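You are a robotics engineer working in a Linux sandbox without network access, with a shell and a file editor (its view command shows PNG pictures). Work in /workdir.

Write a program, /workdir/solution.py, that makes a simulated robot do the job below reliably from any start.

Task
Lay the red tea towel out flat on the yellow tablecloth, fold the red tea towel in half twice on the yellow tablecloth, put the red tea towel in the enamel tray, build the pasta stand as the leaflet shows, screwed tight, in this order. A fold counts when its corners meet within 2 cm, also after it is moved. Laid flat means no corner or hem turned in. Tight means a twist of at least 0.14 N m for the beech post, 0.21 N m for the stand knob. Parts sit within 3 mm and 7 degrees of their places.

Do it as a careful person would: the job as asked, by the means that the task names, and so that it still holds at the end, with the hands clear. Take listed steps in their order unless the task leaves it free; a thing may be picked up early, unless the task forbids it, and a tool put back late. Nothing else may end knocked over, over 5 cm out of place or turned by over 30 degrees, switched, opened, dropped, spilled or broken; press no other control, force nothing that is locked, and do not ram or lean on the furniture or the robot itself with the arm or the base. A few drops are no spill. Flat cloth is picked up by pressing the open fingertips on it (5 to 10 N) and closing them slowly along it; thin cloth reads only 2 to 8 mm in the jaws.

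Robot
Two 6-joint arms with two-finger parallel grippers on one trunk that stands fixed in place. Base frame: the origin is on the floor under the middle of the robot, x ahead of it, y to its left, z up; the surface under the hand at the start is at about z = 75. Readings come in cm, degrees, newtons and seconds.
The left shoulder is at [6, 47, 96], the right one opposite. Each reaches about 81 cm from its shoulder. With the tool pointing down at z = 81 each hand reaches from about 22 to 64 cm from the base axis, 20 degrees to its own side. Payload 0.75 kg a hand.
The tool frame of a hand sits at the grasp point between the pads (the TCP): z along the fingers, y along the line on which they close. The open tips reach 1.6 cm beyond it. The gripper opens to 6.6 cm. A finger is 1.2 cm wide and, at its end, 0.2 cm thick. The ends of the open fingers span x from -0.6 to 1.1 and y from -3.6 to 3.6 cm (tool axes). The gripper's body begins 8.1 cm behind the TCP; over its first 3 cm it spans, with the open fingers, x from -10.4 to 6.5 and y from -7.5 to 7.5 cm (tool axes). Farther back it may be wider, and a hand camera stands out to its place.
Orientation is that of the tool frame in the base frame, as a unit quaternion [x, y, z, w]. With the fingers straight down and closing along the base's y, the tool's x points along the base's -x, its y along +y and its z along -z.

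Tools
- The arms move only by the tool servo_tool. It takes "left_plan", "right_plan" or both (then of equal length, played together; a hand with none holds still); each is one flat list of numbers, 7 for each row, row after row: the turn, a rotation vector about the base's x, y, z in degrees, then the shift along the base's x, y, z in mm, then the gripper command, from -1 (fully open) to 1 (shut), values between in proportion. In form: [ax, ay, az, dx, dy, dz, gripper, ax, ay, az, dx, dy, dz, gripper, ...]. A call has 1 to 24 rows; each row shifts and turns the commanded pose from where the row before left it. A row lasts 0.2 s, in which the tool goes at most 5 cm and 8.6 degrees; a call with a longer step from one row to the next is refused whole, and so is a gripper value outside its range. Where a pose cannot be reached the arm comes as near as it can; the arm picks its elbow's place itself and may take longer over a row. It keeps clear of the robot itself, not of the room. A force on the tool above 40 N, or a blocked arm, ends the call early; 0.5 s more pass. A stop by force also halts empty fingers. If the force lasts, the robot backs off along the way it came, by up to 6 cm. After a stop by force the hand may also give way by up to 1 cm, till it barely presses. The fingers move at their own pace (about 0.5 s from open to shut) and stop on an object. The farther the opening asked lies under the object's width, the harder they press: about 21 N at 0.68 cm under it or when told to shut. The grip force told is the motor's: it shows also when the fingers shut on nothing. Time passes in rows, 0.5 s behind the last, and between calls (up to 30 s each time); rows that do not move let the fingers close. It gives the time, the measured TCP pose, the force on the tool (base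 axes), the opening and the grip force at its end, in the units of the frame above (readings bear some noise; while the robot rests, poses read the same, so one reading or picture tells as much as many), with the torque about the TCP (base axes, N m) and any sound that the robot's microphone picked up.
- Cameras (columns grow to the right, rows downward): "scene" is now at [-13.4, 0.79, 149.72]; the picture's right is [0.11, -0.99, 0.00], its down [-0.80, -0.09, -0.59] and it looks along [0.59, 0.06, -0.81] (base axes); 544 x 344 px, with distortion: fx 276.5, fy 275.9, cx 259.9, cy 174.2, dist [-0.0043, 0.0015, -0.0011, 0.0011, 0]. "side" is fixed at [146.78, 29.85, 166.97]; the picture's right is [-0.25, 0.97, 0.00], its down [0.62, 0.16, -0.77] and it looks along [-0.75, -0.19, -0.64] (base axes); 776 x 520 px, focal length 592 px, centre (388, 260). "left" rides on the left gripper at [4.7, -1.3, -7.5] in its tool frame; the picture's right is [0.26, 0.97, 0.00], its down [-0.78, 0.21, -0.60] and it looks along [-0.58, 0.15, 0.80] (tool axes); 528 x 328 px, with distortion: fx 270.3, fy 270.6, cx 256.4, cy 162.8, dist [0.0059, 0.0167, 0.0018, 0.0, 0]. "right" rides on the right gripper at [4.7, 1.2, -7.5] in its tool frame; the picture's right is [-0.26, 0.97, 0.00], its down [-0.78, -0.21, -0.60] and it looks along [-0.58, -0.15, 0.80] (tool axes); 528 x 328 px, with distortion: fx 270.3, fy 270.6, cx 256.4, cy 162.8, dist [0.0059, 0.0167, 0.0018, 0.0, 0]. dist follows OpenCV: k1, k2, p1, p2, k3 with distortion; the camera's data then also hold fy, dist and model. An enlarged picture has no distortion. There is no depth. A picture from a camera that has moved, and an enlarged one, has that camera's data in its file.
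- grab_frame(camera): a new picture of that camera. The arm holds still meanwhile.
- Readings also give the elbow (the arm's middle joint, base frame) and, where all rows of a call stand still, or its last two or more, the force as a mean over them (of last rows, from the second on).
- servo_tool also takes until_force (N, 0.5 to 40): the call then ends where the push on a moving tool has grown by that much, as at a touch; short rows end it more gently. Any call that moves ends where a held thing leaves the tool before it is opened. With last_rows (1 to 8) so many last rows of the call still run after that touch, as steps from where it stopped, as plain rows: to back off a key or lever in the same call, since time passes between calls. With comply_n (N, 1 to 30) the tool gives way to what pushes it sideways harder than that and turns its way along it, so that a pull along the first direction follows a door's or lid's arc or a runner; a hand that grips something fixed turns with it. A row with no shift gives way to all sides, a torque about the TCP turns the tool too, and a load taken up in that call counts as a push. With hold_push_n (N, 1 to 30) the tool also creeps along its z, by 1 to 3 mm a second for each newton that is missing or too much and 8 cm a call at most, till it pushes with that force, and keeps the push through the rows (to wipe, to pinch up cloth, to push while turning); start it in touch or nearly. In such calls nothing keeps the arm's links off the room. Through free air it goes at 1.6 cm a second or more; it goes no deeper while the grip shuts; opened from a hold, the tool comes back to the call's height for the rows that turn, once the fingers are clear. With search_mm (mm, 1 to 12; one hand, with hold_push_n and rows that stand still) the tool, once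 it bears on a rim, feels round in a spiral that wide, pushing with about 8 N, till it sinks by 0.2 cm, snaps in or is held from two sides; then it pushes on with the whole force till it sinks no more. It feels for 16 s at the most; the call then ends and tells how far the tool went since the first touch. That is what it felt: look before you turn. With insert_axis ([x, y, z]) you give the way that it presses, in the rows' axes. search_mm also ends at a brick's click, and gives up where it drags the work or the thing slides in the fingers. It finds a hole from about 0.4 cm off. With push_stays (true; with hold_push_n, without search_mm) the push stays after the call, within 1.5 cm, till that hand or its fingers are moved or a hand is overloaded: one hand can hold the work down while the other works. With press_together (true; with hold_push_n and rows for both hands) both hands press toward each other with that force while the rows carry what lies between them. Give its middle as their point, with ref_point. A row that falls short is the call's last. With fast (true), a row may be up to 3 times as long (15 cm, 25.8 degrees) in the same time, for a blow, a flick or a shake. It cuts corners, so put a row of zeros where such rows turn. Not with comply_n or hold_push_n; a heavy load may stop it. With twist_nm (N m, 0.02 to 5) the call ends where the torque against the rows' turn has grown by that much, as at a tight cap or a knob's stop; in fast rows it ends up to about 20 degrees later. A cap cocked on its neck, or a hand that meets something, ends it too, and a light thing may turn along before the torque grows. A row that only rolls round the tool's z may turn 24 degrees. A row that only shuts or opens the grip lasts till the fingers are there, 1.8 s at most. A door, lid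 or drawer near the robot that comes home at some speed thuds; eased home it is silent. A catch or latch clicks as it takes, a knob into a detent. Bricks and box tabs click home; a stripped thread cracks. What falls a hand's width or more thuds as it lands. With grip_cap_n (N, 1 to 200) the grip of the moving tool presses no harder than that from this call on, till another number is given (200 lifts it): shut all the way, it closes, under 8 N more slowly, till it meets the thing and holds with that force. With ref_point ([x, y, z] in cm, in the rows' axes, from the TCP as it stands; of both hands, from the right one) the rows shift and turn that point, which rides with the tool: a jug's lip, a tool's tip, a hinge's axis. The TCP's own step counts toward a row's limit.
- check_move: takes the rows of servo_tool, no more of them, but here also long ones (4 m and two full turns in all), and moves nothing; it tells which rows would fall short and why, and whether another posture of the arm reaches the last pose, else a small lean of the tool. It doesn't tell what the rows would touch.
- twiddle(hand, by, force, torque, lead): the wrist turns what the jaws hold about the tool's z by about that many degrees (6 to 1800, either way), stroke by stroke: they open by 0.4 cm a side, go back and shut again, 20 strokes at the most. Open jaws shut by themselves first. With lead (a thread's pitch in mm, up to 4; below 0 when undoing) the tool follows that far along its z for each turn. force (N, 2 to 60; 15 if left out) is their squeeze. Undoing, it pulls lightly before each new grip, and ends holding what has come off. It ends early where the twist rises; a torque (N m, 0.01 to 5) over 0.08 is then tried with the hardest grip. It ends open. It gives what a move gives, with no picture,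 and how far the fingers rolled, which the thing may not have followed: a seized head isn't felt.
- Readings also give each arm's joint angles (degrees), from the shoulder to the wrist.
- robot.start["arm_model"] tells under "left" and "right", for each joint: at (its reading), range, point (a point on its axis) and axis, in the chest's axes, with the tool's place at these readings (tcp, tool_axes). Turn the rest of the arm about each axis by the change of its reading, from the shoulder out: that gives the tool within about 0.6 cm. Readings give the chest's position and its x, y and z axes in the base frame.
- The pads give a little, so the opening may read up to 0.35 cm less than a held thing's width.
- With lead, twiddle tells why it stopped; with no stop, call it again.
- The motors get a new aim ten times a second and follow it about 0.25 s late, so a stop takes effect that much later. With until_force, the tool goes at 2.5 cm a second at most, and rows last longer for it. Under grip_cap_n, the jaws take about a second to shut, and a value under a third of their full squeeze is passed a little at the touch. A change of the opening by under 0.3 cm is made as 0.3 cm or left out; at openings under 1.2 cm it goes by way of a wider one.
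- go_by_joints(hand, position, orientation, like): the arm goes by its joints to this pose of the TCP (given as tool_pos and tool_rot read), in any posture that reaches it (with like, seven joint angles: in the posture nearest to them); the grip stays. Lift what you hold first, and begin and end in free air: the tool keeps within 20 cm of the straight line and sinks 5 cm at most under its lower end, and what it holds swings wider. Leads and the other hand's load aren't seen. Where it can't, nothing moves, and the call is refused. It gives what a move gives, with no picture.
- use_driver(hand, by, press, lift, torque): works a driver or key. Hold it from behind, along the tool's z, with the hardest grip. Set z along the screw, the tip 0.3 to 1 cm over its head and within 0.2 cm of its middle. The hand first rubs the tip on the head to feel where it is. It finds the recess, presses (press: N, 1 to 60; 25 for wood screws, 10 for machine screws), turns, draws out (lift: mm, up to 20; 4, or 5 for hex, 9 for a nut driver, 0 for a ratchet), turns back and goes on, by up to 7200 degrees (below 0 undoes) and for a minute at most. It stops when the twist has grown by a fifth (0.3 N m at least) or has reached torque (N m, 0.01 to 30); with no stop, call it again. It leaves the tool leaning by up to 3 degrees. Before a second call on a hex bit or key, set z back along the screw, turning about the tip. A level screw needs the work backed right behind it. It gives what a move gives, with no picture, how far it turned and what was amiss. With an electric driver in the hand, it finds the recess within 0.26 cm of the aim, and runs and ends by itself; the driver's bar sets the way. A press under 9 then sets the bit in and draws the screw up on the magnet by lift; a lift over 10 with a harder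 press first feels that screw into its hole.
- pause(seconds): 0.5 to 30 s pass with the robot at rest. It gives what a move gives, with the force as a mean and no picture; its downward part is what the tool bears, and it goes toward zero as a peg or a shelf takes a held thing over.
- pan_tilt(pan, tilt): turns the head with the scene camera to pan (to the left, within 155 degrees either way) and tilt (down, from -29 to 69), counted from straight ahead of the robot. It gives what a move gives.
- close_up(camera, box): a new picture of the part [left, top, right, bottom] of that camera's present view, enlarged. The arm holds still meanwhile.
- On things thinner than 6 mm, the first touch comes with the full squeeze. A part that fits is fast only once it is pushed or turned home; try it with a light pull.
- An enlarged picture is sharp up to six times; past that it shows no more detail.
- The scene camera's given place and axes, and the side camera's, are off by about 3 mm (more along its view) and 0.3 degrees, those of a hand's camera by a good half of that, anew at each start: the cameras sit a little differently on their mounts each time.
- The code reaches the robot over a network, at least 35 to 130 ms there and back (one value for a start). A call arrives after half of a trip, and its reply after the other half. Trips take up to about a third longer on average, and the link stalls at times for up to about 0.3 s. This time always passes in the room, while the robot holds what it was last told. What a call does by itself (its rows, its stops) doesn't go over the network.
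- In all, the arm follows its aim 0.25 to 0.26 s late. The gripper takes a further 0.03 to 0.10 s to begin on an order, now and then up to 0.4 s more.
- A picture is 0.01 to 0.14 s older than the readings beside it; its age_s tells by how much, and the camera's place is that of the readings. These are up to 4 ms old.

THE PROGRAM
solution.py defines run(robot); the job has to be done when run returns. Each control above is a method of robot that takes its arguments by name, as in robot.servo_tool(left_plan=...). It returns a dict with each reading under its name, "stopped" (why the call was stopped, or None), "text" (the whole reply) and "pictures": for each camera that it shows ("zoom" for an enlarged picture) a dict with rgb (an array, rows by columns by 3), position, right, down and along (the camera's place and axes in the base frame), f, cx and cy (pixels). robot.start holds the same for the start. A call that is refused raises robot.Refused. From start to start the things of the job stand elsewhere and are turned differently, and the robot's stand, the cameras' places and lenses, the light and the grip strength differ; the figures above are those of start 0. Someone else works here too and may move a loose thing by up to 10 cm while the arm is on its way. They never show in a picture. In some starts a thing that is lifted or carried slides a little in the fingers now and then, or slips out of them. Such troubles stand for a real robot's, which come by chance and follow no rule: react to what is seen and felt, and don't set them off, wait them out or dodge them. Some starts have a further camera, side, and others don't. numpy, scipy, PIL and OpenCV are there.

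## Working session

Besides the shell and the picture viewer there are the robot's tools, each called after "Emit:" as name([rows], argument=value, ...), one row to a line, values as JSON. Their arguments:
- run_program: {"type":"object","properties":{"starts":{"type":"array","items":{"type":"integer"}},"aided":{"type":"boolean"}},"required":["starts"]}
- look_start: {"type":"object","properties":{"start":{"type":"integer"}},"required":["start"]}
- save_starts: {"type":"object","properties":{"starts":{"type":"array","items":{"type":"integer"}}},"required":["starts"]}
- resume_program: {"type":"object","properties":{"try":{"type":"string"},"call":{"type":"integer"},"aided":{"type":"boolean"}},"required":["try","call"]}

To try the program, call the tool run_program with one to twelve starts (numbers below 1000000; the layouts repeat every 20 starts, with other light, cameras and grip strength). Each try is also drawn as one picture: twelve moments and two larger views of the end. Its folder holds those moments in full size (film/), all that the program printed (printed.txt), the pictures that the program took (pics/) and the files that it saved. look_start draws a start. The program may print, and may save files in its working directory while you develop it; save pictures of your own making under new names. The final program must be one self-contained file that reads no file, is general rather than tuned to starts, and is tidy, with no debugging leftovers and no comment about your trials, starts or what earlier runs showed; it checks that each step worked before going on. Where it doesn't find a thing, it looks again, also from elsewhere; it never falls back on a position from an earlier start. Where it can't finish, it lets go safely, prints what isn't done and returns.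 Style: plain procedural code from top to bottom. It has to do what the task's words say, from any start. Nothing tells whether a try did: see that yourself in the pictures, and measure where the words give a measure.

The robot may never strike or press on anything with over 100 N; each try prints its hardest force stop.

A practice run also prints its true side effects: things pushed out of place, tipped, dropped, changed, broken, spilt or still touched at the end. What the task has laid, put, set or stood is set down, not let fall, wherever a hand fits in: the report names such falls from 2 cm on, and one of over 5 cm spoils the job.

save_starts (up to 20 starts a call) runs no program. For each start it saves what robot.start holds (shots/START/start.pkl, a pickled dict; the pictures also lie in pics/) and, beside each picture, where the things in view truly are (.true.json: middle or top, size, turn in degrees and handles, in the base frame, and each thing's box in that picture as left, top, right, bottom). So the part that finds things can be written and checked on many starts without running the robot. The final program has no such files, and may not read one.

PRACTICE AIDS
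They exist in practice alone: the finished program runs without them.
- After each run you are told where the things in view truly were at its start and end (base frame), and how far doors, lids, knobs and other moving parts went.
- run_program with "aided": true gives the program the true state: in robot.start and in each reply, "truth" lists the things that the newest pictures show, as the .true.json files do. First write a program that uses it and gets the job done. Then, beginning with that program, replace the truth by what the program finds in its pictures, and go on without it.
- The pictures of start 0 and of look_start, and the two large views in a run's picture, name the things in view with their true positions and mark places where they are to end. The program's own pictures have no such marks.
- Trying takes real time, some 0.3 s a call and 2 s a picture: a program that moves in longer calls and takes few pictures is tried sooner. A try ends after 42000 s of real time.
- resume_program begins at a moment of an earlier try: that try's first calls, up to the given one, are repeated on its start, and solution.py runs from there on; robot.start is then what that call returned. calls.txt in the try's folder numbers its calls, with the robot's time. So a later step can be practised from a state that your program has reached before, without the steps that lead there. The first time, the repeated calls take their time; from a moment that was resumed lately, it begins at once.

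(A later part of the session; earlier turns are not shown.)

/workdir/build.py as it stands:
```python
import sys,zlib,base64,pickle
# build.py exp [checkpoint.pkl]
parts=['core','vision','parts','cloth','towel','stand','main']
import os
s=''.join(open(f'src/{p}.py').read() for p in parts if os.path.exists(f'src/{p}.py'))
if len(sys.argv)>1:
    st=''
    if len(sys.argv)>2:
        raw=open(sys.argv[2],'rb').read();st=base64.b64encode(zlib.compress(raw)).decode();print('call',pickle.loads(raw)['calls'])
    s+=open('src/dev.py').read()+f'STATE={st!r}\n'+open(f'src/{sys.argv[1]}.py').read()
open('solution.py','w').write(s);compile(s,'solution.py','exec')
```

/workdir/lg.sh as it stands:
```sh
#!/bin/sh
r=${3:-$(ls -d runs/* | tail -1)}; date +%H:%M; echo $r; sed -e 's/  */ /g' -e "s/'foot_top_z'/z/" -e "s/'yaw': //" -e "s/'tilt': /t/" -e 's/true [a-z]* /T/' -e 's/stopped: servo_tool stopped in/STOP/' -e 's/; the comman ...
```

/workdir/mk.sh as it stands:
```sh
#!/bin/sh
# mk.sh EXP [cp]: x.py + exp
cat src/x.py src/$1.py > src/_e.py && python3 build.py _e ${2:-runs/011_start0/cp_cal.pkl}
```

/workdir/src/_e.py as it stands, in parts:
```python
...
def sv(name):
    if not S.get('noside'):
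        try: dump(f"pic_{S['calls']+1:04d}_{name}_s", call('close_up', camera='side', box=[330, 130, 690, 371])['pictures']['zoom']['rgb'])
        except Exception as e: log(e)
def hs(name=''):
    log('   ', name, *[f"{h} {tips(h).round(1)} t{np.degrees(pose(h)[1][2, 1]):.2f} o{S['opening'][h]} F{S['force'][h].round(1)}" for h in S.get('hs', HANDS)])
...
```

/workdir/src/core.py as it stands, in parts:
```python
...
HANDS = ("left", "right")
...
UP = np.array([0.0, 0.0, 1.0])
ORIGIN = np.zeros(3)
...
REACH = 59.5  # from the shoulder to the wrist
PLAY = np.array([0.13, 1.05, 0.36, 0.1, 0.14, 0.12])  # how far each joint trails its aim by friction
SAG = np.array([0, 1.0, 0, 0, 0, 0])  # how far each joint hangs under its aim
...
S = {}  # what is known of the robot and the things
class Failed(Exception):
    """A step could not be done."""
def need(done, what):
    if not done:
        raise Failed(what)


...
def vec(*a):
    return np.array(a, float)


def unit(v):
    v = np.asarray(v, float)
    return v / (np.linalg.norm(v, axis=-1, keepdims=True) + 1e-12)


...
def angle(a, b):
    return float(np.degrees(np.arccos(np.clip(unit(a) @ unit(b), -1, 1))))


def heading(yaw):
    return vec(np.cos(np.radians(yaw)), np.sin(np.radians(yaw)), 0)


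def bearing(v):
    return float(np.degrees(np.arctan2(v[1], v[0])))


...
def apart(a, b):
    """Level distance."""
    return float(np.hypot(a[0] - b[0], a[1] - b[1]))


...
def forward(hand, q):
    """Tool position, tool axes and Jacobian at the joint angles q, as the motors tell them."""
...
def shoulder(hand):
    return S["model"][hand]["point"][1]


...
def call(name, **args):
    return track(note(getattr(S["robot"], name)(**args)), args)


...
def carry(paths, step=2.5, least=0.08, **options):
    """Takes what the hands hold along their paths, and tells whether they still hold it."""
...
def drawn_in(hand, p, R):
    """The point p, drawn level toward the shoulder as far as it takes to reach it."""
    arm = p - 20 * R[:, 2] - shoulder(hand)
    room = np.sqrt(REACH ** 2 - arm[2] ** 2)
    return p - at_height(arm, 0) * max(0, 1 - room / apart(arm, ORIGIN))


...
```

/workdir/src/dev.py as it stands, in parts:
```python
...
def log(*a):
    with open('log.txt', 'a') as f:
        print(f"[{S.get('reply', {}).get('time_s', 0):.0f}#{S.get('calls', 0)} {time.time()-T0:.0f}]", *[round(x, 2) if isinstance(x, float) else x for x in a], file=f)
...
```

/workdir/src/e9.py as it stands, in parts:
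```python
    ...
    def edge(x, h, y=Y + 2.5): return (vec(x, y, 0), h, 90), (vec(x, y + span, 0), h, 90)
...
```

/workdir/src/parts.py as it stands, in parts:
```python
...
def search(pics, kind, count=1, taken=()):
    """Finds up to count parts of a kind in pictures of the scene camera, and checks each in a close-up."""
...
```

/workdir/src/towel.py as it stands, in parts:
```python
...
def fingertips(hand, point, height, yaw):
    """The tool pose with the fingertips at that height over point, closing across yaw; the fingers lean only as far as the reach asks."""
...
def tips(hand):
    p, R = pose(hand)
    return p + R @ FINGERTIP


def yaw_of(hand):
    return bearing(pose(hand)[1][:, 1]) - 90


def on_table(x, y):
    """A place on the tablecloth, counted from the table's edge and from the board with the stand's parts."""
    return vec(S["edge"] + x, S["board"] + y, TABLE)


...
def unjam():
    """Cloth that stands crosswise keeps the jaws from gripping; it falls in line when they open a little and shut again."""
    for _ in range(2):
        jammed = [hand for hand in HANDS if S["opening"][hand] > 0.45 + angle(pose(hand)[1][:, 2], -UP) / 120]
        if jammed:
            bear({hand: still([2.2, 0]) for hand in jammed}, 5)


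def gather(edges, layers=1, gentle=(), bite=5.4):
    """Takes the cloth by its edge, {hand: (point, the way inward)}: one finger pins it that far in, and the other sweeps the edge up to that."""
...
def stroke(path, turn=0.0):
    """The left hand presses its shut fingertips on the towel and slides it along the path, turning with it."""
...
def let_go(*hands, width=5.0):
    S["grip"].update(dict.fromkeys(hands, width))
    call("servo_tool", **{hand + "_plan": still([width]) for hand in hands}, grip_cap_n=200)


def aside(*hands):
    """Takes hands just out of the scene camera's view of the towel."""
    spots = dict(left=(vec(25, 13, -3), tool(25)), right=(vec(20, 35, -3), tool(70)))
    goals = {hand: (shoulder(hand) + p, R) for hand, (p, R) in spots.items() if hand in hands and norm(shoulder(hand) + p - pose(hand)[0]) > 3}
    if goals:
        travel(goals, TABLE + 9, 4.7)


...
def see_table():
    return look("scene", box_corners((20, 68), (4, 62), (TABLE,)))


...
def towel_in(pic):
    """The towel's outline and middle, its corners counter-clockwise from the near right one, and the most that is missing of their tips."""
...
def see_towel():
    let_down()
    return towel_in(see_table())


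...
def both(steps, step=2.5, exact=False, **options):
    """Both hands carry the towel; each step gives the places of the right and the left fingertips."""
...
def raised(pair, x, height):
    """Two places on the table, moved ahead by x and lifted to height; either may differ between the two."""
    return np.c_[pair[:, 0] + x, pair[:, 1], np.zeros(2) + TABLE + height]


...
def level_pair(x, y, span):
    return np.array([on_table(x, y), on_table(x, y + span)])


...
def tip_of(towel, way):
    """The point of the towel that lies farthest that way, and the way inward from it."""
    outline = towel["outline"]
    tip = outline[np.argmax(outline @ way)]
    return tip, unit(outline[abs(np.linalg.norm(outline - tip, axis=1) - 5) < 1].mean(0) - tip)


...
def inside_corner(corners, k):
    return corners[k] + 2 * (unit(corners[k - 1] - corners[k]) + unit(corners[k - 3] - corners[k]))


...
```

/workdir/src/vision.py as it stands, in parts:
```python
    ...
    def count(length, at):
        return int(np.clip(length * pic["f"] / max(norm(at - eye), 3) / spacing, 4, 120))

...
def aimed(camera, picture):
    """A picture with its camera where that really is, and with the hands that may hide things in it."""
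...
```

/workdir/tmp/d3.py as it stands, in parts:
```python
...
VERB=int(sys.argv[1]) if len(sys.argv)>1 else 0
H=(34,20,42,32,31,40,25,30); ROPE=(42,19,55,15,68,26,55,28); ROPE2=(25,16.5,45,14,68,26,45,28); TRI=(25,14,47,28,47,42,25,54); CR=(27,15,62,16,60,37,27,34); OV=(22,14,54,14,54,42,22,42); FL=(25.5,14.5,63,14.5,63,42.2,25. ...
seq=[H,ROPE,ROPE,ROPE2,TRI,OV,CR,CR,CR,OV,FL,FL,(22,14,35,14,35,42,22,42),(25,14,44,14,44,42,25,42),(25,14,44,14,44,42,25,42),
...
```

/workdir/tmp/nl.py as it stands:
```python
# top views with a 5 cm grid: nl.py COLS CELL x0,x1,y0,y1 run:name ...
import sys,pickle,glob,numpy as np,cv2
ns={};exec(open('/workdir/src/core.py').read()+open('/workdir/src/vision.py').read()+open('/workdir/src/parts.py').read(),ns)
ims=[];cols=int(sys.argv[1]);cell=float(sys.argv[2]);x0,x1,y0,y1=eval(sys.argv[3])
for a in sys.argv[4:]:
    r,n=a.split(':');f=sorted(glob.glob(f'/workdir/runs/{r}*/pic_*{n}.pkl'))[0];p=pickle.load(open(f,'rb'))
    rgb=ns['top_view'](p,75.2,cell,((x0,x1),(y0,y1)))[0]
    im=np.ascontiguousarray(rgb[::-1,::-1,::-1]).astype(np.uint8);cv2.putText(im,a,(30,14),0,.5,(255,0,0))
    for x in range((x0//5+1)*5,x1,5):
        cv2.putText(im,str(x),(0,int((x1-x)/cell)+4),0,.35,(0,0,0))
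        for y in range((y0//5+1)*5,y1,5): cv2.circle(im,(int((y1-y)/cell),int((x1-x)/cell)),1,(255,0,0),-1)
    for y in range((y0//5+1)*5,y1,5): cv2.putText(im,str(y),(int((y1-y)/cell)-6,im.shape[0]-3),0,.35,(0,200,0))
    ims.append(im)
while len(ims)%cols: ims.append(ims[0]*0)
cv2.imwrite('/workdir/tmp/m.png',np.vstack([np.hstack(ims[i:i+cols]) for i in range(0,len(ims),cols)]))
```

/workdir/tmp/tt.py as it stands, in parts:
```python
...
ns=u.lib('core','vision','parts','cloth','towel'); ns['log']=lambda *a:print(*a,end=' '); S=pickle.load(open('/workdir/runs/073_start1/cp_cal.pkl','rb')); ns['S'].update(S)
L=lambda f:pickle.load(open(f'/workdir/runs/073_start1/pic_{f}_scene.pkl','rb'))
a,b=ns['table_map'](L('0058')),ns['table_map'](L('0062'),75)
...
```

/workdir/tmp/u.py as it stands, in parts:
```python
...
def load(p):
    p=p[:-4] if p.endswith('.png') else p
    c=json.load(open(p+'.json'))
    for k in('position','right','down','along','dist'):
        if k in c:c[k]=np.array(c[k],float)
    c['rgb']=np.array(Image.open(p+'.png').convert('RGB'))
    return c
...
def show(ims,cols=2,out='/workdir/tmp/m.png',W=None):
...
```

```bash
cd /workdir && cat > tmp/ed.py <<'E'
import re
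class F:
    def __init__(s,p): s.p='/workdir/src/'+p+'.py'; s.s=open(s.p).read()
    def __enter__(s): return s
    def __exit__(s,t,*a):
        if t is None: open(s.p,'w').write(s.s)
    def rep(s,a,b):
        assert s.s.count(a)==1,(a,s.s.count(a)); s.s=s.s.replace(a,b)
    def fn(s,name,new):
        m=re.search(r'^def '+name+r'\(.*?(?=\n\n\n|\n?\Z)',s.s,re.S|re.M)
        s.s=s.s[:m.start()]+new.strip('\n')+s.s[m.end():] if new.strip() else s.s[:m.start()]+s.s[m.end()+3:]
E
python3 - <<'E'
import sys;sys.path.append('/workdir/tmp');from ed import F
with F('core') as f:
    f.rep('''def follow(ways, openings=None''','''def go_to(hand, q):
    """Takes the arm to these joint angles by its joints; after this it is known exactly how the tool is aimed."""
    p, R, _ = forward(hand, q - SAG)
    call("go_by_joints", hand=hand, position=p.tolist(), orientation=Rotation.from_matrix(R).as_quat().tolist(), like=np.insert(q, 2, 0).tolist())
    S["aim"][hand], S["slack"][hand] = R, np.zeros(6)


def follow(ways, openings=None''')
    f.rep('''np.clip(slack, -PLAY, PLAY)) if free else slack
''','''np.clip(slack, -PLAY, PLAY)) if free else slack
        if S["q"][hand][2] < 17:  # a straight elbow might go on to bend the wrong way
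            log('STRAIGHT', hand, S["q"][hand], ways[hand][-1])
            go_to(hand, ways[hand][-1] + max(32 - ways[hand][-1][2], 0) * vec(0, -0.5, 1, 0, -0.5, 0))
''')
    f.rep('q[2] > 18 and','q[2] > 24 and')
    f.rep('def drawn_in(hand, p, R):','def drawn_in(hand, p, R, spare=1.0):')
    f.rep('np.sqrt(REACH ** 2 - arm[2] ** 2)','np.sqrt((REACH - spare) ** 2 - arm[2] ** 2)')
with F('parts') as f: f.rep('p = drawn_in(hand, p, R)','p = drawn_in(hand, p, R, 2.5)')
with F('stand') as f:
    f.fn('wind_to','''
def wind_to(hand, joint):
    """Rolls the free hand till its last joint has that angle."""
    go_to(hand, np.r_[S["q"][hand][:5], joint])
''')
with F('towel') as f:
    f.rep('< REACH - 1 - (height < 1):','< REACH - np.clip(2.2 - height / 8, 1, 2):')
    f.rep('def unjam():','def unjam(hands):')
    f.rep('jammed = [hand for hand in HANDS if','jammed = [hand for hand in hands if')
    f.rep('''    if not gentle:
        unjam()
''','''    unjam([hand for hand in HANDS if hand not in gentle])
''')
    f.rep('(29, 0, 29, 11)','(29.5, 0, 25, 11)')
    f.fn('draw_out','''
def draw_out(by):
    """Lifts the towel by what the left hand holds and lays it down trailing, that far off its usual place; returns the tip that hung lowest."""
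    held, yaw, start = tips("left"), yaw_of("left"), on_table(-1.5, 8) + by
    up = [(held, 3, yaw), (0.7 * held + 0.3 * start, 25, yaw), (0.2 * held + 0.8 * start, 46, 90), (start, 46, 90)]
    for way in (up, [(start + run * heading(8), 46 - 0.9 * run, 100) for run in (23, 47)]):
        need(carry({"left": [fingertips("left", *at) for at in way]}, rest=4), "the towel slipped from the hand")
    hs('rope')
    return tip_of(towel_in(see_table()), heading(190))
''')
    f.fn('take_corners','''
def take_diagonal(towel):
    """Gets two opposite corners out of a heap: what hangs lowest is a corner, and what hangs lowest from a corner is the opposite one."""
    way, by, goal = heading(np.random.uniform(-60, 20)), ORIGIN, on_table(4, 2)
    gather(dict(left=(towel["middle"] - 2.4 * way, way)), 0, HANDS, 5.7)
    for k in range(7):
        tip, inward = draw_out(by)
        if k == 0 or apart(tip, tips("left")) < 36 + 4 * (S["opening"]["left"] > 0.33):
            gather(dict(left=tip_of(see_towel(), heading(190 + 35 * (-1) ** k))), 1, HANDS)
            by = ORIGIN
        elif apart(tip, goal) > 3:
            by = by + goal - tip
        else:
            return gather(dict(right=(tip, heading(np.clip(bearing(inward), -10, 12)))), 1, HANDS)
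    raise Failed("no corner of the towel came free")


def take_corners(towel):
    """Lays the towel down from its diagonal, which shows its other corners, and takes the one next to the right hand's; returns a slack span."""
    take_diagonal(towel)
    hs('pinched')
    S["twist"] = dict.fromkeys(HANDS, 0)
    ways = dict(right=((tips("right"), 4), (on_table(6, 4), 26), (on_table(4.5, 2.5), 31)), left=((on_table(41, 14), 8), (on_table(36, 20), 26), (on_table(24, 34), 31)))
    need(carry({hand: [fingertips(hand, *at, 95) for at in way] for hand, way in ways.items()}), "the towel slipped from a hand")
    both([raised(level_pair(4.5, 2.5, 39), 0, 31)], rest=5)
    sv('diag')
    both([raised(level_pair(4.5, 2.5, span), x, height) for span, x, height in ((39, 0, 25), (39, 9, 14), (33, 17, 6))])
    let_go("left")
    aside("left")
    gather(dict(left=tip_of(towel_in(see_table()), heading(215))), 1, HANDS)
    hs('pinched')
    need(carry({"left": [fingertips("left", tips("left") + vec(4, 3, 0), 8, 100)]}), "the towel slipped from the hand")
    return 18
''')
    f.fn('draw_up','''
def draw_on(corners, by):
    """Draws the towel away from the robot by the middle of its far edge."""
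    start = corners[1:3].mean(0) - 1.5 * np.cross(unit(corners[2] - corners[1]), UP)
    stroke([start, start + np.clip(by, 2, 12) * heading(0)])


def draw_up(length):
    """Draws the towel's near edge up over the table's edge, which turns out hems and corners."""
    corners = see_towel()["corners"]
    draw_on(corners, S["edge"] + 2.5 + length * unit(corners[2] - corners[1])[1] - corners[1:3, 0].min())
''')
    f.fn('bring_near','''
def bring_near():
    """Slides the towel till both hands can take its near edge, and returns what is seen of it then."""
    goal = on_table(3.2, 2.6)
    for _ in range(5):
        towel = see_towel()
        corners = towel["corners"]
        if corners[::3, 0].min() < goal[0] - 1.9:
            draw_on(corners, goal[0] + 1 - corners[::3, 0].min())
        elif apart(corners[0], shoulder("right")) > apart(goal, shoulder("right")) + 2 or corners[0, 1] < goal[1] - 1.6:
            stroke(inside_corner(corners, 0) + np.array([ORIGIN, goal - corners[0]]), -np.clip(bearing(corners[1] - corners[0]), -35, 35))
        else:
            return towel
    raise Failed("the towel is not where both hands reach it")
''')
E
grep -h "pinched" runs/05[5-9]*/log.txt runs/06*/log.txt runs/07[0-2]*/log.txt| sed -e 's/.*right/right/' | tail -12;  sed -i 's/ROPE2=(25,16.5/ROPE2=(26,14.5/; s/TRI=(25,14,47,28,47,42,25,54)/TRI=(27,24,44,14,44,47,27,40)/; s/CR=(27,15/CR=(26,15/' tmp/d3.py; ./mk.sh t1 && python3 tmp/d3.py 1 | sed -e 's/  */ /g' -e 's/\. / /g' | sed -n '9,36p;$p'; python3 tmp/d3.py | grep -v "^see"
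```

```text
right [31.6 17.3 75.6] t-0.08 o0.25 F[ -8.5 -11.5   8.4]
right [32.2 17.6 75.6] t0.33 o0.22 F[ -8.7 -10.9   9.2]
right [32.1 17.4 75.6] t-0.20 o0.43 F[-7.8 -8.1  7.6]
right [32.2 17.6 75.6] t-0.14 o1.15 F[ -8.3 -11.1   8.7]
right [32.1 17.4 75.6] t-0.15 o0.25 F[ -8.3 -10.6   8.5]
right [32.2 17.6 75.6] t0.22 o0.54 F[-7.9 -9.4  8.6]
right [30.  17.3 75.6] t-1.34 o0.36 F[ -7.6 -12.1  10. ]
right [30.1 17.7 75.6] t-1.19 o0.43 F[ -7.4 -11.6   9.9]
right [30.1 17.8 75.6] t-1.55 o0.58 F[ -7.1 -10.9   9.8]
right [30.4 17.7 75.6] t-1.93 o0.68 F[ -7.5 -10.7   8.2]
right [31.  17.5 75.6] t-1.22 o0.47 F[-4.2 -5.9  7.2]
right [31.6 17.6 75.6] t-1.66 o0.58 F[-0.   2.5  7.6]
call 52
travel left 15 maxstep 9.0 lo [-28 -9 126 2 39 -6.] hi [ 31 11 129 3 62 109.] [33 30.5 79.7]
draw_out left 25 maxstep 4.0 lo [ 29 -20 81 3 33 107.] hi [ 61 22 124 5 94 149.] [ 20.8 19.6 121 ]
draw_out left 27 maxstep 5.0 lo [ 18 -20 52 2 51 116.] hi [ 61 56 87 6 94 149.] [67.3 26.1 78.7]
see take_diagonal [42 19 55 15 68 26 55 28.]
travel left 15 maxstep 9.0 lo [-28 -9 50 2 51 -6.] hi [ 18 56 126 3 62 116.] [30.7 59.9 91.4]
see take_diagonal [42 19 55 15 68 26 55 28.]
travel left 18 maxstep 8.0 lo [-28 -9 89 2 56 -6.] hi [ 36 33 126 3 62 130.] [44.2 19.3 79.7]
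draw_out left 26 maxstep 4.0 lo [ 33 -20 76 3 53 128.] hi [ 61 42 87 4 94 149.] [ 20.8 19.6 121 ]
draw_out left 27 maxstep 5.0 lo [ 18 -20 52 2 51 116.] hi [ 61 56 87 6 94 149.] [67.3 26.1 78.7]
see take_diagonal [26 14.5 45 14 68 26 45 28 ]
travel right 10 maxstep 6.0 lo [ 60 13 52 1 51 -51.] hi [ 64 56 99 25 69 -11.] [28.3 14.6 79.7]
take_corners right 21 maxstep 9.0 lo [ 62 34 42 1 45 -53.] hi [ 71 66 54 25 64 -25.] [ 26.8 14.1 106 ]
take_corners left 21 maxstep 7.0 lo [ 1 8 45 2 51 94.] hi [ 20 56 77 3 94 116.] [ 46.3 45.6 106 ]
both right 10 maxstep 1.0 lo [ 71 34 45 1 64 -25.] hi [ 71 35 45 1 64 -20.] [ 26.8 14.1 106 ]
both left 10 maxstep 6.0 lo [-18 -27 77 2 91 70.] hi [ 1 8 113 2 94 94.] [ 26.8 53.1 106 ]
both right 16 maxstep 4.0 lo [ 58 35 45 1 31 -33.] hi [ 71 59 50 1 64 -20.] [43.8 14.1 81 ]
both left 16 maxstep 4.0 lo [-18 -28 113 2 47 70.] hi [ -1 18 126 3 94 86.] [43.8 47.1 81 ]
travel left 12 maxstep 9.0 lo [-28 -9 113 2 47 -6.] hi [ -1 18 126 3 62 86.] [30.7 59.9 91.4]
see lay_flat [27 24 44 14 44 47 27 40.]
travel left 22 maxstep 9.0 lo [-28 -9 126 2 39 -6.] hi [ 44 10 129 3 62 170.] [28.7 25.4 79.7]
take_corners left 5 maxstep 9.0 lo [ 30 9 123 3 30 127.] hi [ 39 19 129 3 47 165.] [34.9 30.2 83 ]
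both right 14 maxstep 8.0 lo [ 58 29 44 0 31 -33.] hi [ 72 59 49 1 61 -19.] [ 26 13.8 112.5]
both left 14 maxstep 6.0 lo [ 28 -20 94 3 47 115.] hi [ 36 9 123 3 104 127.] [ 26 31.8 112.5]
both right 12 maxstep 26.0 lo [ 54 29 38 -0 9 -39.] hi [ 74 57 51 1 61 -20.] [24 15.3 78.8]
both left 12 maxstep 28.0 lo [ 11 -25 47 3 31 102.] hi [ 30 20 151 3 110 120.] [23 37.2 78.8]
travel left 16 maxstep 10.0 lo [-28 -10 126 2 34 -6.] hi [ 30 -2 151 3 62 119.] [30.7 59.9 91.4]
travel right 16 maxstep 6.0 lo [ 60 13 50 1 52 -20.] hi [ 74 56 99 1 69 -11.] [ 25.9 -12.3 91.4]
see draw_up [22 14 54 14 54 42 22 42.]
let down ['left', 'right']
Trying again: the towel does not lie flat.
The folded towel is in the tray and the pasta stand is built.
let down ['left']
let down ['left']
let down ['right']
let down ['right']
let down ['left', 'right']
let down ['left', 'right']
```

```bash
cd /workdir && python3 - <<'E'
import sys;sys.path.append('/workdir/tmp');from ed import F
with F('towel') as f:
    f.rep('''        goals[hand] = fingertips(hand, point + (bite - gap) / 2 * inward, 0.7, bearing(inward) + 90)
''','''        yaw = bearing(inward) + (90 if angle(inward, heading(bearing(point - shoulder(hand)) - 60)) < 130 else -90)
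        goals[hand] = fingertips(hand, point + (bite - gap) / 2 * inward, 0.7, yaw)
''')
    f.rep('apart(goal, shoulder("right")) + 2 or','apart(goal, shoulder("right")) + 1.5 or')
E
./mk.sh t1;  python3 tmp/d3.py | grep -v "^see\|^let"
```

```text
call 52
Trying again: the towel does not lie flat.
The folded towel is in the tray and the pasta stand is built.
```

Emit:
run_program(starts=[1,2], aided=true)

```text
start 1: the program ran to its end; ended at 286 s after 180 calls; force stops 0; side effects: none; picture: runs/075_start1/film.png
truly, at the start (base frame, cm): red tea towel middle [44.4, 25.1, 75.9], its own corners [[26.8, 29.2, 75.1], [27.8, 15.8, 75.1], [62.3, 22.8, 75.1], [57.6, 36.5, 75.1]], 52% lying open; yellow tablecloth top [58.6, 16.1, 75.0], turned -90.0 degrees; towel tray top [38.9, 52.2, 75.4], turned -88.0 degrees; marble foot middle [50.1, 3.1, 77.6], turned -90.0 degrees; walnut hub middle [34.6, 5.1, 77.0], turned -90.0 degrees; brass washer middle [49.1, -12.9, 76.9], turned -90.0 degrees; drying rod middle [36.1, -2.4, 77.1], turned -90.0 degrees; drying rod middle [36.1, -6.2, 77.1], turned -90.0 degrees; drying rod middle [36.1, -10.0, 77.1], turned -90.0 degrees; drying rod middle [36.1, -13.8, 77.1], turned -90.0 degrees; drying rod middle [36.1, -17.6, 77.1], turned -90.0 degrees; drying rod middle [36.1, -21.4, 77.1], turned -90.0 degrees; drying rod middle [36.1, -25.2, 77.1], turned -90.0 degrees; drying rod middle [36.1, -29.0, 77.1], turned -90.0 degrees; beech post middle [55.6, -17.8, 77.7], turned 0.0 degrees; stand knob middle [49.1, -20.9, 77.4], turned -90.0 degrees
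truly, at the end (base frame, cm): red tea towel middle [38.0, 25.3, 75.2], its own corners [[26.3, 39.5, 75.1], [24.7, 13.2, 75.1], [33.5, 11.3, 75.1], [32.6, 38.8, 75.1]], 58% lying open; yellow tablecloth top [58.6, 16.1, 75.0], turned -90.0 degrees; towel tray top [39.2, 51.6, 75.4], turned -88.0 degrees; marble foot middle [50.1, 3.1, 77.6], turned -90.0 degrees; walnut hub middle [34.6, 5.1, 77.0], turned -90.0 degrees; brass washer middle [49.1, -12.9, 76.9], turned -90.0 degrees; drying rod middle [36.1, -2.4, 77.1], turned -90.0 degrees; drying rod middle [36.1, -6.2, 77.1], turned -90.0 degrees; drying rod middle [36.1, -10.0, 77.1], turned -90.0 degrees; drying rod middle [36.1, -13.8, 77.1], turned -90.0 degrees; drying rod middle [36.1, -17.6, 77.1], turned -90.0 degrees; drying rod middle [36.1, -21.4, 77.1], turned -90.0 degrees; drying rod middle [36.1, -25.2, 77.1], turned -90.0 degrees; drying rod middle [36.1, -29.0, 77.1], turned -90.0 degrees; beech post middle [55.6, -17.8, 77.7], turned 0.0 degrees; stand knob middle [49.1, -20.9, 77.4], turned -90.0 degrees
Trying again: the towel does not lie evenly.
Trying again: the towel does not lie evenly.
Stopped, because the towel does not lie evenly. Not done: laying the towel flat, folding it twice and putting it in the tray; building the pasta stand.

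start 2: the program ran to its end; ended at 391 s after 237 calls; force stops 0; side effects: pasta towel on the floor; picture: runs/075_start2/film.png
truly, at the start (base frame, cm): red tea towel middle [39.4, 23.3, 76.2], its own corners [[22.1, 29.7, 75.1], [22.0, 16.5, 75.1], [56.8, 18.7, 75.1], [54.0, 33.0, 75.1]], 48% lying open; yellow tablecloth top [58.6, 16.1, 75.0], turned -90.0 degrees; towel tray top [41.1, 51.1, 75.4], turned -90.0 degrees; marble foot middle [50.1, 3.1, 77.6], turned -90.0 degrees; walnut hub middle [34.6, 5.1, 77.0], turned -90.0 degrees; brass washer middle [49.1, -12.9, 76.9], turned -90.0 degrees; drying rod middle [36.1, -2.4, 77.1], turned -90.0 degrees; drying rod middle [36.1, -6.2, 77.1], turned -90.0 degrees; drying rod middle [36.1, -10.0, 77.1], turned -90.0 degrees; drying rod middle [36.1, -13.8, 77.1], turned -90.0 degrees; drying rod middle [36.1, -17.6, 77.1], turned -90.0 degrees; drying rod middle [36.1, -21.4, 77.1], turned -90.0 degrees; drying rod middle [36.1, -25.2, 77.1], turned -90.0 degrees; drying rod middle [36.1, -29.0, 77.1], turned -90.0 degrees; beech post middle [55.6, -17.8, 77.7], turned 0.0 degrees; stand knob middle [49.1, -20.9, 77.4], turned -90.0 degrees
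truly, at the end (base frame, cm): red tea towel middle [18.8, 14.4, 4.4], its own corners [[25.8, 10.2, 0.5], [23.0, 7.1, 6.8], [13.1, 20.2, 3.5], [25.2, 13.8, 0.1]], 22% lying open; yellow tablecloth top [58.6, 16.1, 75.0], turned -90.0 degrees; towel tray top [41.0, 51.1, 75.4], turned -91.0 degrees; marble foot middle [50.1, 3.1, 77.6], turned -90.0 degrees; walnut hub middle [34.6, 5.1, 77.0], turned -90.0 degrees; brass washer middle [49.1, -12.9, 76.9], turned -90.0 degrees; drying rod middle [36.1, -2.4, 77.1], turned -90.0 degrees; drying rod middle [36.1, -6.2, 77.1], turned -90.0 degrees; drying rod middle [36.1, -10.0, 77.1], turned -90.0 degrees; drying rod middle [36.1, -13.8, 77.1], turned -90.0 degrees; drying rod middle [36.1, -17.6, 77.1], turned -90.0 degrees; drying rod middle [36.1, -21.4, 77.1], turned -90.0 degrees; drying rod middle [36.1, -25.2, 77.1], turned -90.0 degrees; drying rod middle [36.1, -29.0, 77.1], turned -90.0 degrees; beech post middle [55.6, -17.8, 77.7], turned 0.0 degrees; stand knob middle [49.1, -20.9, 77.4], turned -90.0 degrees
Trying again: the towel is not to be seen.
Trying again: the towel is not to be seen.
Trying again: the towel is not to be seen.
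Trying again: the towel is not to be seen.
Stopped, because the towel is not to be seen. Not done: laying the towel flat, folding it twice and putting it in the tray; building the pasta stand.
```

```bash
cd /workdir && cat > tl.sh <<'E'
#!/bin/sh
# towel log of the runs with that number
for r in runs/$1*; do ./lg.sh "exact\|stroked\| bear\| rim\|spread\|drawn left\|hang left\|taken left\|over left\|vacated [0-4]\.\|checkpoint\| tray \|bands\| taken \| drawn ${2:+\\|$2}" 400 $r | sed -e 's/ 75\.[0-4]//g' -e 's/ F\[[^]]*\]//g' -e 's/ | /|/g' -e 's/ top [0-9.]*//' | awk '{k=$0; sub(/^[^ ]* /,"",k); k=substr(k,1,45); if (k!=p && k!=q) print; q=p; p=k}' | cut -c1-170; done
E
chmod +x tl.sh; ./tl.sh 075
```

```text
22:12
runs/075_start1
34#26 left [-0.27 -0.26 -0.52 0.8 -0.86 1.88 -0.3 0.13 -0.14 0.64 0.05 -0.19 0.06 0.1]
80#45 right [0.24 0.03 -0.14 -0.92 -3.28 -0.41 -0.91 0.08 0.06 -0.14 0.08 -0.21 0.16 0.01]
90#48 edge 22.5 11.5
102#58 seen 28.2 16.1|62.7 23.1|58.0 36.8|27.2 29.4|open 0.52 seen (28.0 15.7) (64.6 21.3) (58.4 35.9) (26.9 32.4)
102#58 flat? [0.66 11.77 6. 10.97] 0.53 0.5
116#68 seen 26.7 14.2|62.7 23.1|58.0 36.8|27.2 29.4|open 0.58 seen (26.5 13.8) (64.3 21.3) (57.8 36.4) (26.6 32.3)
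129#75 pinched left [31. 30.5] t0.11 o0.81 right [31.3 16.3] t-0.67 o0.29
149#90 hang 26.1 12.3 112.7|25.5 14.2 78.9|27.6 39.5 79.8|25.3 34.2 113.9|open 0.09 
159#94 seen 21.3 14.2 70.7|55.2 12.3|55.3 40.2|22.2 40.5 71.1|open 0.92 seen (21.9 14.1) (54.8 12.1) (54.6 40.0) (21.8 40.0)
172#102 seen 25.3 14.1|63.1 11.8|63.7 39.8|25.9 41.0|open 1.0 seen (25.5 13.9) (62.6 11.4) (63.1 39.6) (26.2 40.4)
172#104 flat? [0.57 -0.53 0.82 1.16] 0.24 0.95
172#105 sides [37.2 28.06 36.84 26.57] 0.14 0.95
172#105 ERR now 01:37.9(-37.8,2.3) 32:37.8(-37.8,1.2) 03:26.9(-0.6,-26.9) 12:28.0(-0.6,-28.0) 02:46.2(-38.4,-25.7) 13:47.3(37.2,-29.2)
184#112 pinched left [30.9 38.9] t0.16 o0.25 right [30.1 16.] t-0.08 o0.29
189#116 hang [31.52 31.77]
193#117 hang 25.9 15.2 111.7|23.3 12.9 80.9|25.1 40.2 79.7|25.3 39.5 113.5|open 0.1 
206#124 over [7.4 8.] hang [33.79 34.55]
208#126 over [5.5 5.9] hang [34.1 35.02]
211#130 over [4.8 5.1] hang [34. 34.89]
218#134 over 22.5 13.8 77.5|20.6 12.4 74.0|20.2 40.2 73.5|21.2 39.1 79.3|open 0.41 
225#138 seen 21.8 12.4 66.9|21.5 12.2 73.1|21.1 40.0 71.9|20.8 39.0 65.4|open 0.38 seen (21.8 12.4) (35.5 11.7) (33.5 40.1) (21.6 39.1)
238#147 seen 24.4 11.6|30.4 11.7|28.8 39.2|22.7 38.1|open 0.58 seen (24.8 11.7) (45.4 11.4) (44.4 39.3) (22.5 37.4)
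238#147 sides [20.59 27.88 21.98 25.85] 0.38 1.11
238#147 ERR now 01:6.0(-6.0,-0.1) 32:6.2(-6.1,-1.1) 03:26.7(1.7,-26.6) 12:27.6(1.6,-27.6) 02:28.0(-4.4,-27.7) 13:27.6(7.7,-26.5)
238#147 AGAIN the towel does not lie evenly
238#148 seen 24.4 11.6|30.4 11.7|28.8 39.2|22.7 38.1|open 0.58 seen (24.8 11.7) (45.4 11.4) (44.4 39.3) (22.5 37.5)
250#156 seen 28.3 11.4|34.1 11.6|33.0 39.0|27.0 38.0|open 0.56 seen (28.6 12.0) (49.6 11.0) (48.8 38.9) (26.8 37.5)
264#165 seen 25.1 13.4|33.9 11.6|33.0 39.0|26.7 39.8|open 0.58 seen (25.4 13.3) (49.0 11.3) (48.2 38.5) (26.6 40.0)
264#165 sides [23.65 27.25 21.69 26.72] 0.72 0.57
264#165 ERR now 01:9.0(-8.8,1.9) 32:6.3(-6.3,0.7) 03:26.3(-1.6,-26.3) 12:27.5(0.9,-27.5) 02:26.8(-7.9,-25.6) 13:29.1(7.2,-28.2)
264#165 AGAIN the towel does not lie evenly
264#166 seen 25.1 13.4|33.9 11.6|33.0 39.0|26.7 39.8|open 0.58 seen (25.4 13.3) (49.0 11.3) (48.2 38.5) (26.5 40.0)
264#166 sides [23.68 27.22 21.74 26.66] 0.76 0.57
264#166 ERR now 01:9.0(-8.8,1.9) 32:6.3(-6.3,0.7) 03:26.3(-1.6,-26.3) 12:27.5(0.9,-27.5) 02:26.8(-7.9,-25.6) 13:29.1(7.2,-28.2)
277#176 FAILED the towel does not lie evenly
22:12
runs/075_start2
35#26 left [-0.22 -0.28 -0.3 1.76 -1.63 1.28 -0.64 0.57 -0.05 0.01 0.41 -0.03 0.16 -0.1]
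81#45 right [0.9 -0.01 -0.02 -4.18 -0.24 2.1 -0.64 1.16 -0.29 -0.33 -0.05 0.1 0.4 -0.14]
92#48 edge 22.1 11.7
105#59 seen 22.4 16.8|57.2 18.9|54.4 33.2|22.5 29.9|open 0.48 seen (21.4 16.8) (57.4 17.2) (54.4 32.5) (23.3 30.1)
105#59 flat? [1.7 12.14 6.49 14.25] 0.61 0.45
119#68 seen 24.1 16.9|60.5 20.6|59.0 33.5|25.2 32.5|open 0.56 seen (23.6 16.8) (60.4 18.0) (57.6 33.8) (26.2 33.8)
132#76 seen 25.6 13.7|60.5 20.6|59.0 33.5|25.2 32.5|open 0.59 seen (25.5 13.5) (60.4 18.0) (57.7 33.7) (25.8 33.8)
145#82 pinched left [30.5 31.7] t-0.37 o0.32 right [30.1 16.5] t-0.83 o0.23
168#100 hang 26.0 12.2 112.9|26.8 15.2 79.9|26.1 39.4 80.4|25.1 39.1 113.3|open 0.08 
176#104 seen 22.5 12.1 74.9|55.3 14.1|53.2 41.6|20.1 38.0 68.9|open 0.9 seen (21.4 12.5) (54.1 13.7) (52.1 41.6) (21.1 37.9)
190#112 seen 28.2 12.2 76.3|65.1 13.7|63.3 41.5|25.9 38.9|open 1.0 seen (27.8 11.6) (63.9 13.4) (62.0 41.3) (25.4 38.7)
190#114 flat? [1.55 -0.32 0.98 0.49] 0.81 0.94
205#124 seen 26.0 13.9 76.3|63.0 12.3|63.5 40.2|26.1 40.6|open 1.0 seen (25.2 13.4) (61.8 12.2) (62.4 40.2) (25.4 40.2)
205#124 sides [36.56 28.04 36.93 26.87] 1.0 0.94
205#124 ERR now 01:37.1(-37.0,1.6) 32:37.4(-37.4,0.4) 03:26.7(-0.1,-26.7) 12:27.9(-0.5,-27.9) 02:45.8(-37.5,-26.3) 13:46.5(36.9,-28.3)
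222#131 pinched left [30.3 38.6] t-0.37 o0.37 right [30. 16.1] t-0.47 o0.26
228#135 hang [33.21 33.43]
231#136 hang 25.1 16.9 112.5|29.1 12.8 80.1|23.0 37.0 77.5|25.0 40.6 111.4|open 0.1 
245#143 over [5.8 6.8] hang [31.68 33.18]
246#145 over [5.5 6.4] hang [31.83 34.1]
248#147 over [4.1 4.7] hang [30.62 33.46]
254#150 over 25.4 15.8 78.1|21.6 10.9 71.1|21.9 38.5 69.2|22.1 40.6 77.6|open 0.43 
260#154 seen 23.6 14.8|21.6 10.9 71.1|21.9 38.5 69.2|20.3 39.9 72.2|open 0.45 seen (21.4 11.2) (36.6 11.8) (36.2 40.4) (21.3 40.3)
273#163 seen 30.4 15.2|24.5 11.6|23.2 38.2|26.3 39.8|open 0.58 seen (24.0 11.6) (42.9 11.7) (43.2 39.9) (23.0 38.9)
273#163 sides [18.95 28.23 20.17 27.32] 0.91 1.06
273#163 ERR now 01:6.9(5.9,3.6) 32:3.4(3.1,1.5) 03:24.9(4.1,-24.6) 12:26.7(1.3,-26.7) 02:24.2(7.2,-23.1) 13:28.3(-1.8,-28.2)
273#164 seen 30.4 15.2|24.5 11.6|23.2 38.2|26.3 39.8|open 0.58 seen (24.0 11.6) (42.9 11.7) (43.2 39.9) (23.0 39.0)
273#164 sides [18.96 28.2 20.16 27.39] 0.97 1.06
273#164 ERR now 01:6.9(5.9,3.6) 32:3.4(3.1,1.5) 03:24.9(4.1,-24.6) 12:26.7(1.3,-26.7) 02:24.2(7.2,-23.1) 13:28.3(-1.8,-28.2)
293#175 seen 36.1 24.9|29.6 27.2|52.1 44.0|55.0 42.2|open 0.58 seen (39.5 13.1) (62.9 27.5) (52.8 44.3) (29.0 26.9)
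310#184 seen 27.5 26.4|23.3 31.9|51.0 35.4|52.7 32.4|open 0.59 seen (24.2 13.4) (52.5 15.4) (51.5 34.8) (22.6 31.7)
323#192 seen 31.1 26.6|26.9 32.1|54.7 35.0|56.4 32.0|open 0.59 seen (27.5 13.6) (55.8 15.0) (55.3 34.4) (26.2 32.0)
323#192 sides [28.34 19.45 29.16 18.44] 1.26 1.06
323#192 ERR now 01:6.9(4.2,-5.5) 32:3.4(1.7,-3.0) 03:25.9(-25.3,-5.4) 12:28.0(-27.8,-2.9) 02:25.1(-23.6,-8.4) 13:29.5(-29.5,0.1)
336#199 pinched left [32. 30.3] t-1.53 o0.37 right [32.9 16.6] t-1.52 o0.3
342#203 hang [22.76 23.61]
345#204 hang 27.2 11.2 92.7|25.0 29.6 101.4|25.2 31.6 78.9|26.2 22.2|open 0.1 
355#209 over [3.6 4.9] hang [20.26 22.79]
357#211 over [3.1 3.9] hang [19.69 23.]
358#213 over [3.1 3.2] hang [19.65 23.05]
364#216 over 23.6 10.9|22.9 29.8 77.1|22.1 28.6 57.5|21.7 22.2 57.6|open 0.16 
370#220 AGAIN the towel is not to be seen
382#233 FAILED the towel is not to be seen
```

```bash
cd /workdir && grep -h "bands\|over left\|drawn left" runs/075_start*/log.txt | sed -e 's/ F\[[^]]*\]//g' | cut -c1-150; ls runs/075_start2 | grep _scene | sed -e 's/pic_0*//' -e 's/_scene.pkl//' | tr '\n' ' '; python3 tmp/nl.py 4 0.125 17,68,4,48 075_start2:0124_scene 075_start2:0135_scene 075_start2:0143_scene 075_start2:0147_scene 075_start2:0150_scene 075_start2:0154_scene 075_start2:0163_scene 075_start1:0138_scene
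```

```text
[206#124 325] bands [8.4 8.6 8.7 8.9 9. ] guess 8.33
[206#124 325]     drawn left [45.1 38.4 84.9] t-0.17 o0.25 right [45.2 15.4 84.4] t-22.76 o0.28
[208#126 330] bands [6.5 6.6 6.6 6.8 6.9] guess 6.31
[208#126 330]     drawn left [47.9 38.5 84.5] t0.14 o0.25 right [47.3 15.3 84.5] t-24.12 o0.28
[211#130 338] bands [5.8 6.  6.  6.1 6.1] guess 6.07
[211#130 338]     drawn left [48.5 38.5 84.6] t-0.10 o0.25 right [47.7 15.5 85. ] t-24.48 o0.28
[218#133 358]     over left [21.1 38.5 77.5] t9.05 o0.25 right [22.3 15.1 77.3] t-6.42 o0.28
[245#143 382] bands [6.8 7.2 7.  7.3 7.8] guess 8.19
[245#143 382]     drawn left [44.6 38.8 84.6] t-0.33 o0.23 right [44.3 15.4 84.3] t-21.74 o0.26
[246#145 387] bands [6.5 6.9 6.7 7.1 7.4] guess 6.41
[246#145 387]     drawn left [46.  38.7 84.5] t0.46 o0.23 right [44.8 15.4 84.3] t-20.58 o0.26
[248#147 391] bands [5.1 5.4 5.3 5.4 5.7] guess 6.33
[248#147 391]     drawn left [47.1 38.7 84.4] t0.06 o0.23 right [45.  15.4 84.3] t-19.05 o0.26
[254#149 411]     over left [22.1 38.6 77.4] t7.09 o0.23 right [25.  15.3 77.4] t-9.03 o0.26
[355#209 599] bands [4.6 5.  5.4 5.8 5.9] guess 6.91
[355#209 599]     drawn left [38.7 29.4 78.5] t-0.30 o0.35 right [37.6 15.3 78.3] t-13.15 o0.3
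[357#211 605] bands [4.1 4.4 4.6 4.9 4.9] guess 4.67
[357#211 605]     drawn left [40.  29.5 78.4] t0.43 o0.35 right [37.5 15.5 78.3] t-10.75 o0.3
[358#213 609] bands [4.1 4.1 4.1 4.2 4.2] guess 4.15
[358#213 609]     drawn left [40.7 29.5 78.3] t0.05 o0.35 right [37.4 15.3 78.3] t-7.98 o0.3
[364#215 625]     over left [22.6 29.7 77.1] t0.11 o0.35 right [25.9 15.4 77.1] t-11.46 o0.29
4 5 6 7 8 9 10 11 12 48 49 51 58 59 60 62 68 70 76 78 104 106 112 115 117 124 126 135 143 145 147 150 154 156 163 164 166 175 177 184 186 192 194 203 209 211 213 216 220 221 222 223 224 225 227 233 
```

View /workdir/tmp/m.png

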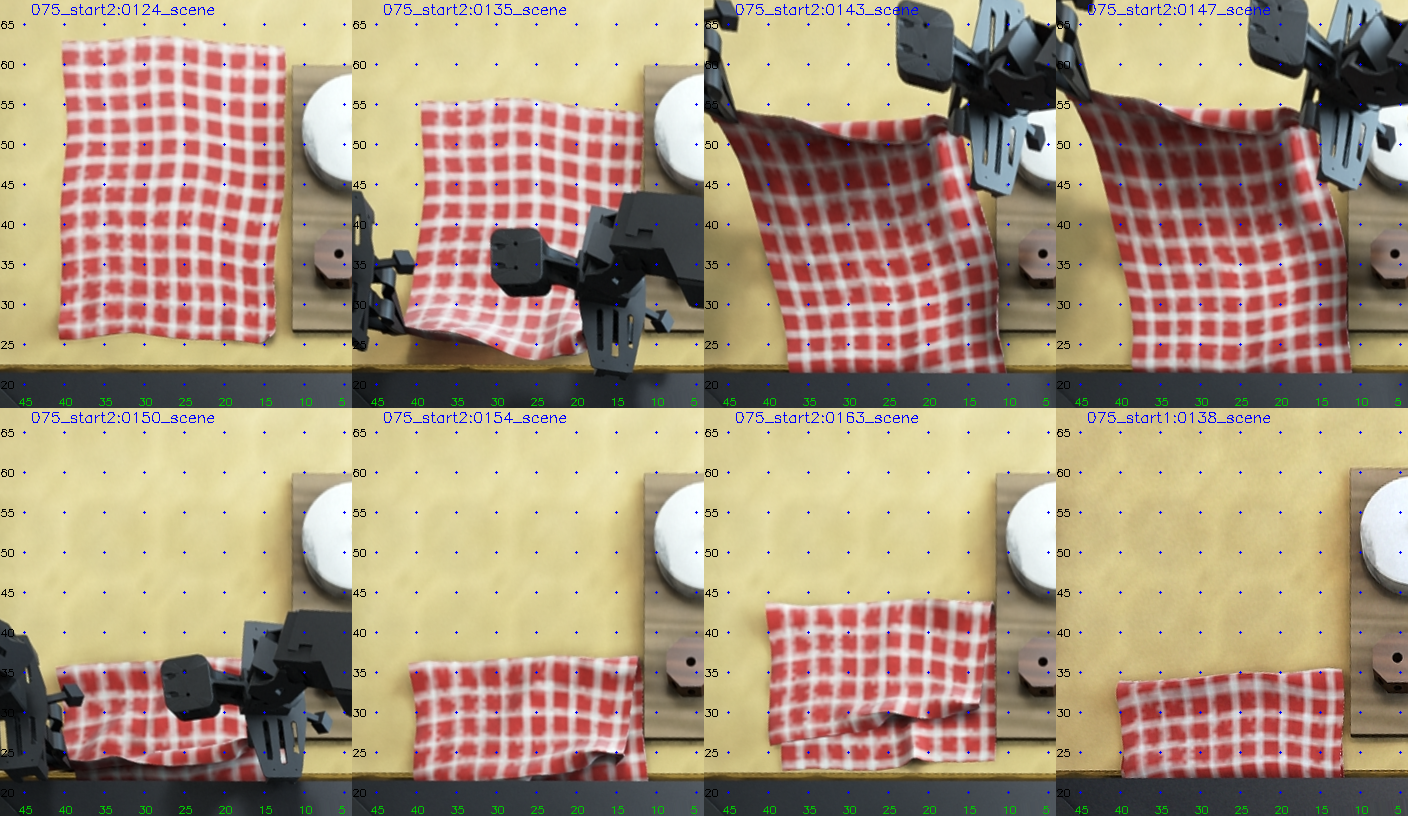

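```bash
cd /workdir && python3 - <<'E'
import sys;sys.path.append('tmp');import u,cv2,numpy as np,glob
a=u.load('start0/pics/000_side.png');b=u.load('start0/pics/000_left.png');c=u.load('start0/pics/000_right.png');d=u.load('start0/pics/000_scene.png')
u.show([cv2.resize(a['rgb'][20:300,130:690],None,fx=1.4,fy=1.4),cv2.resize(d['rgb'],None,fx=1.2,fy=1.2),cv2.resize(b['rgb'],None,fx=1.2,fy=1.2),cv2.resize(c['rgb'],None,fx=1.2,fy=1.2)],2)
E
```

```text
(no output)
```

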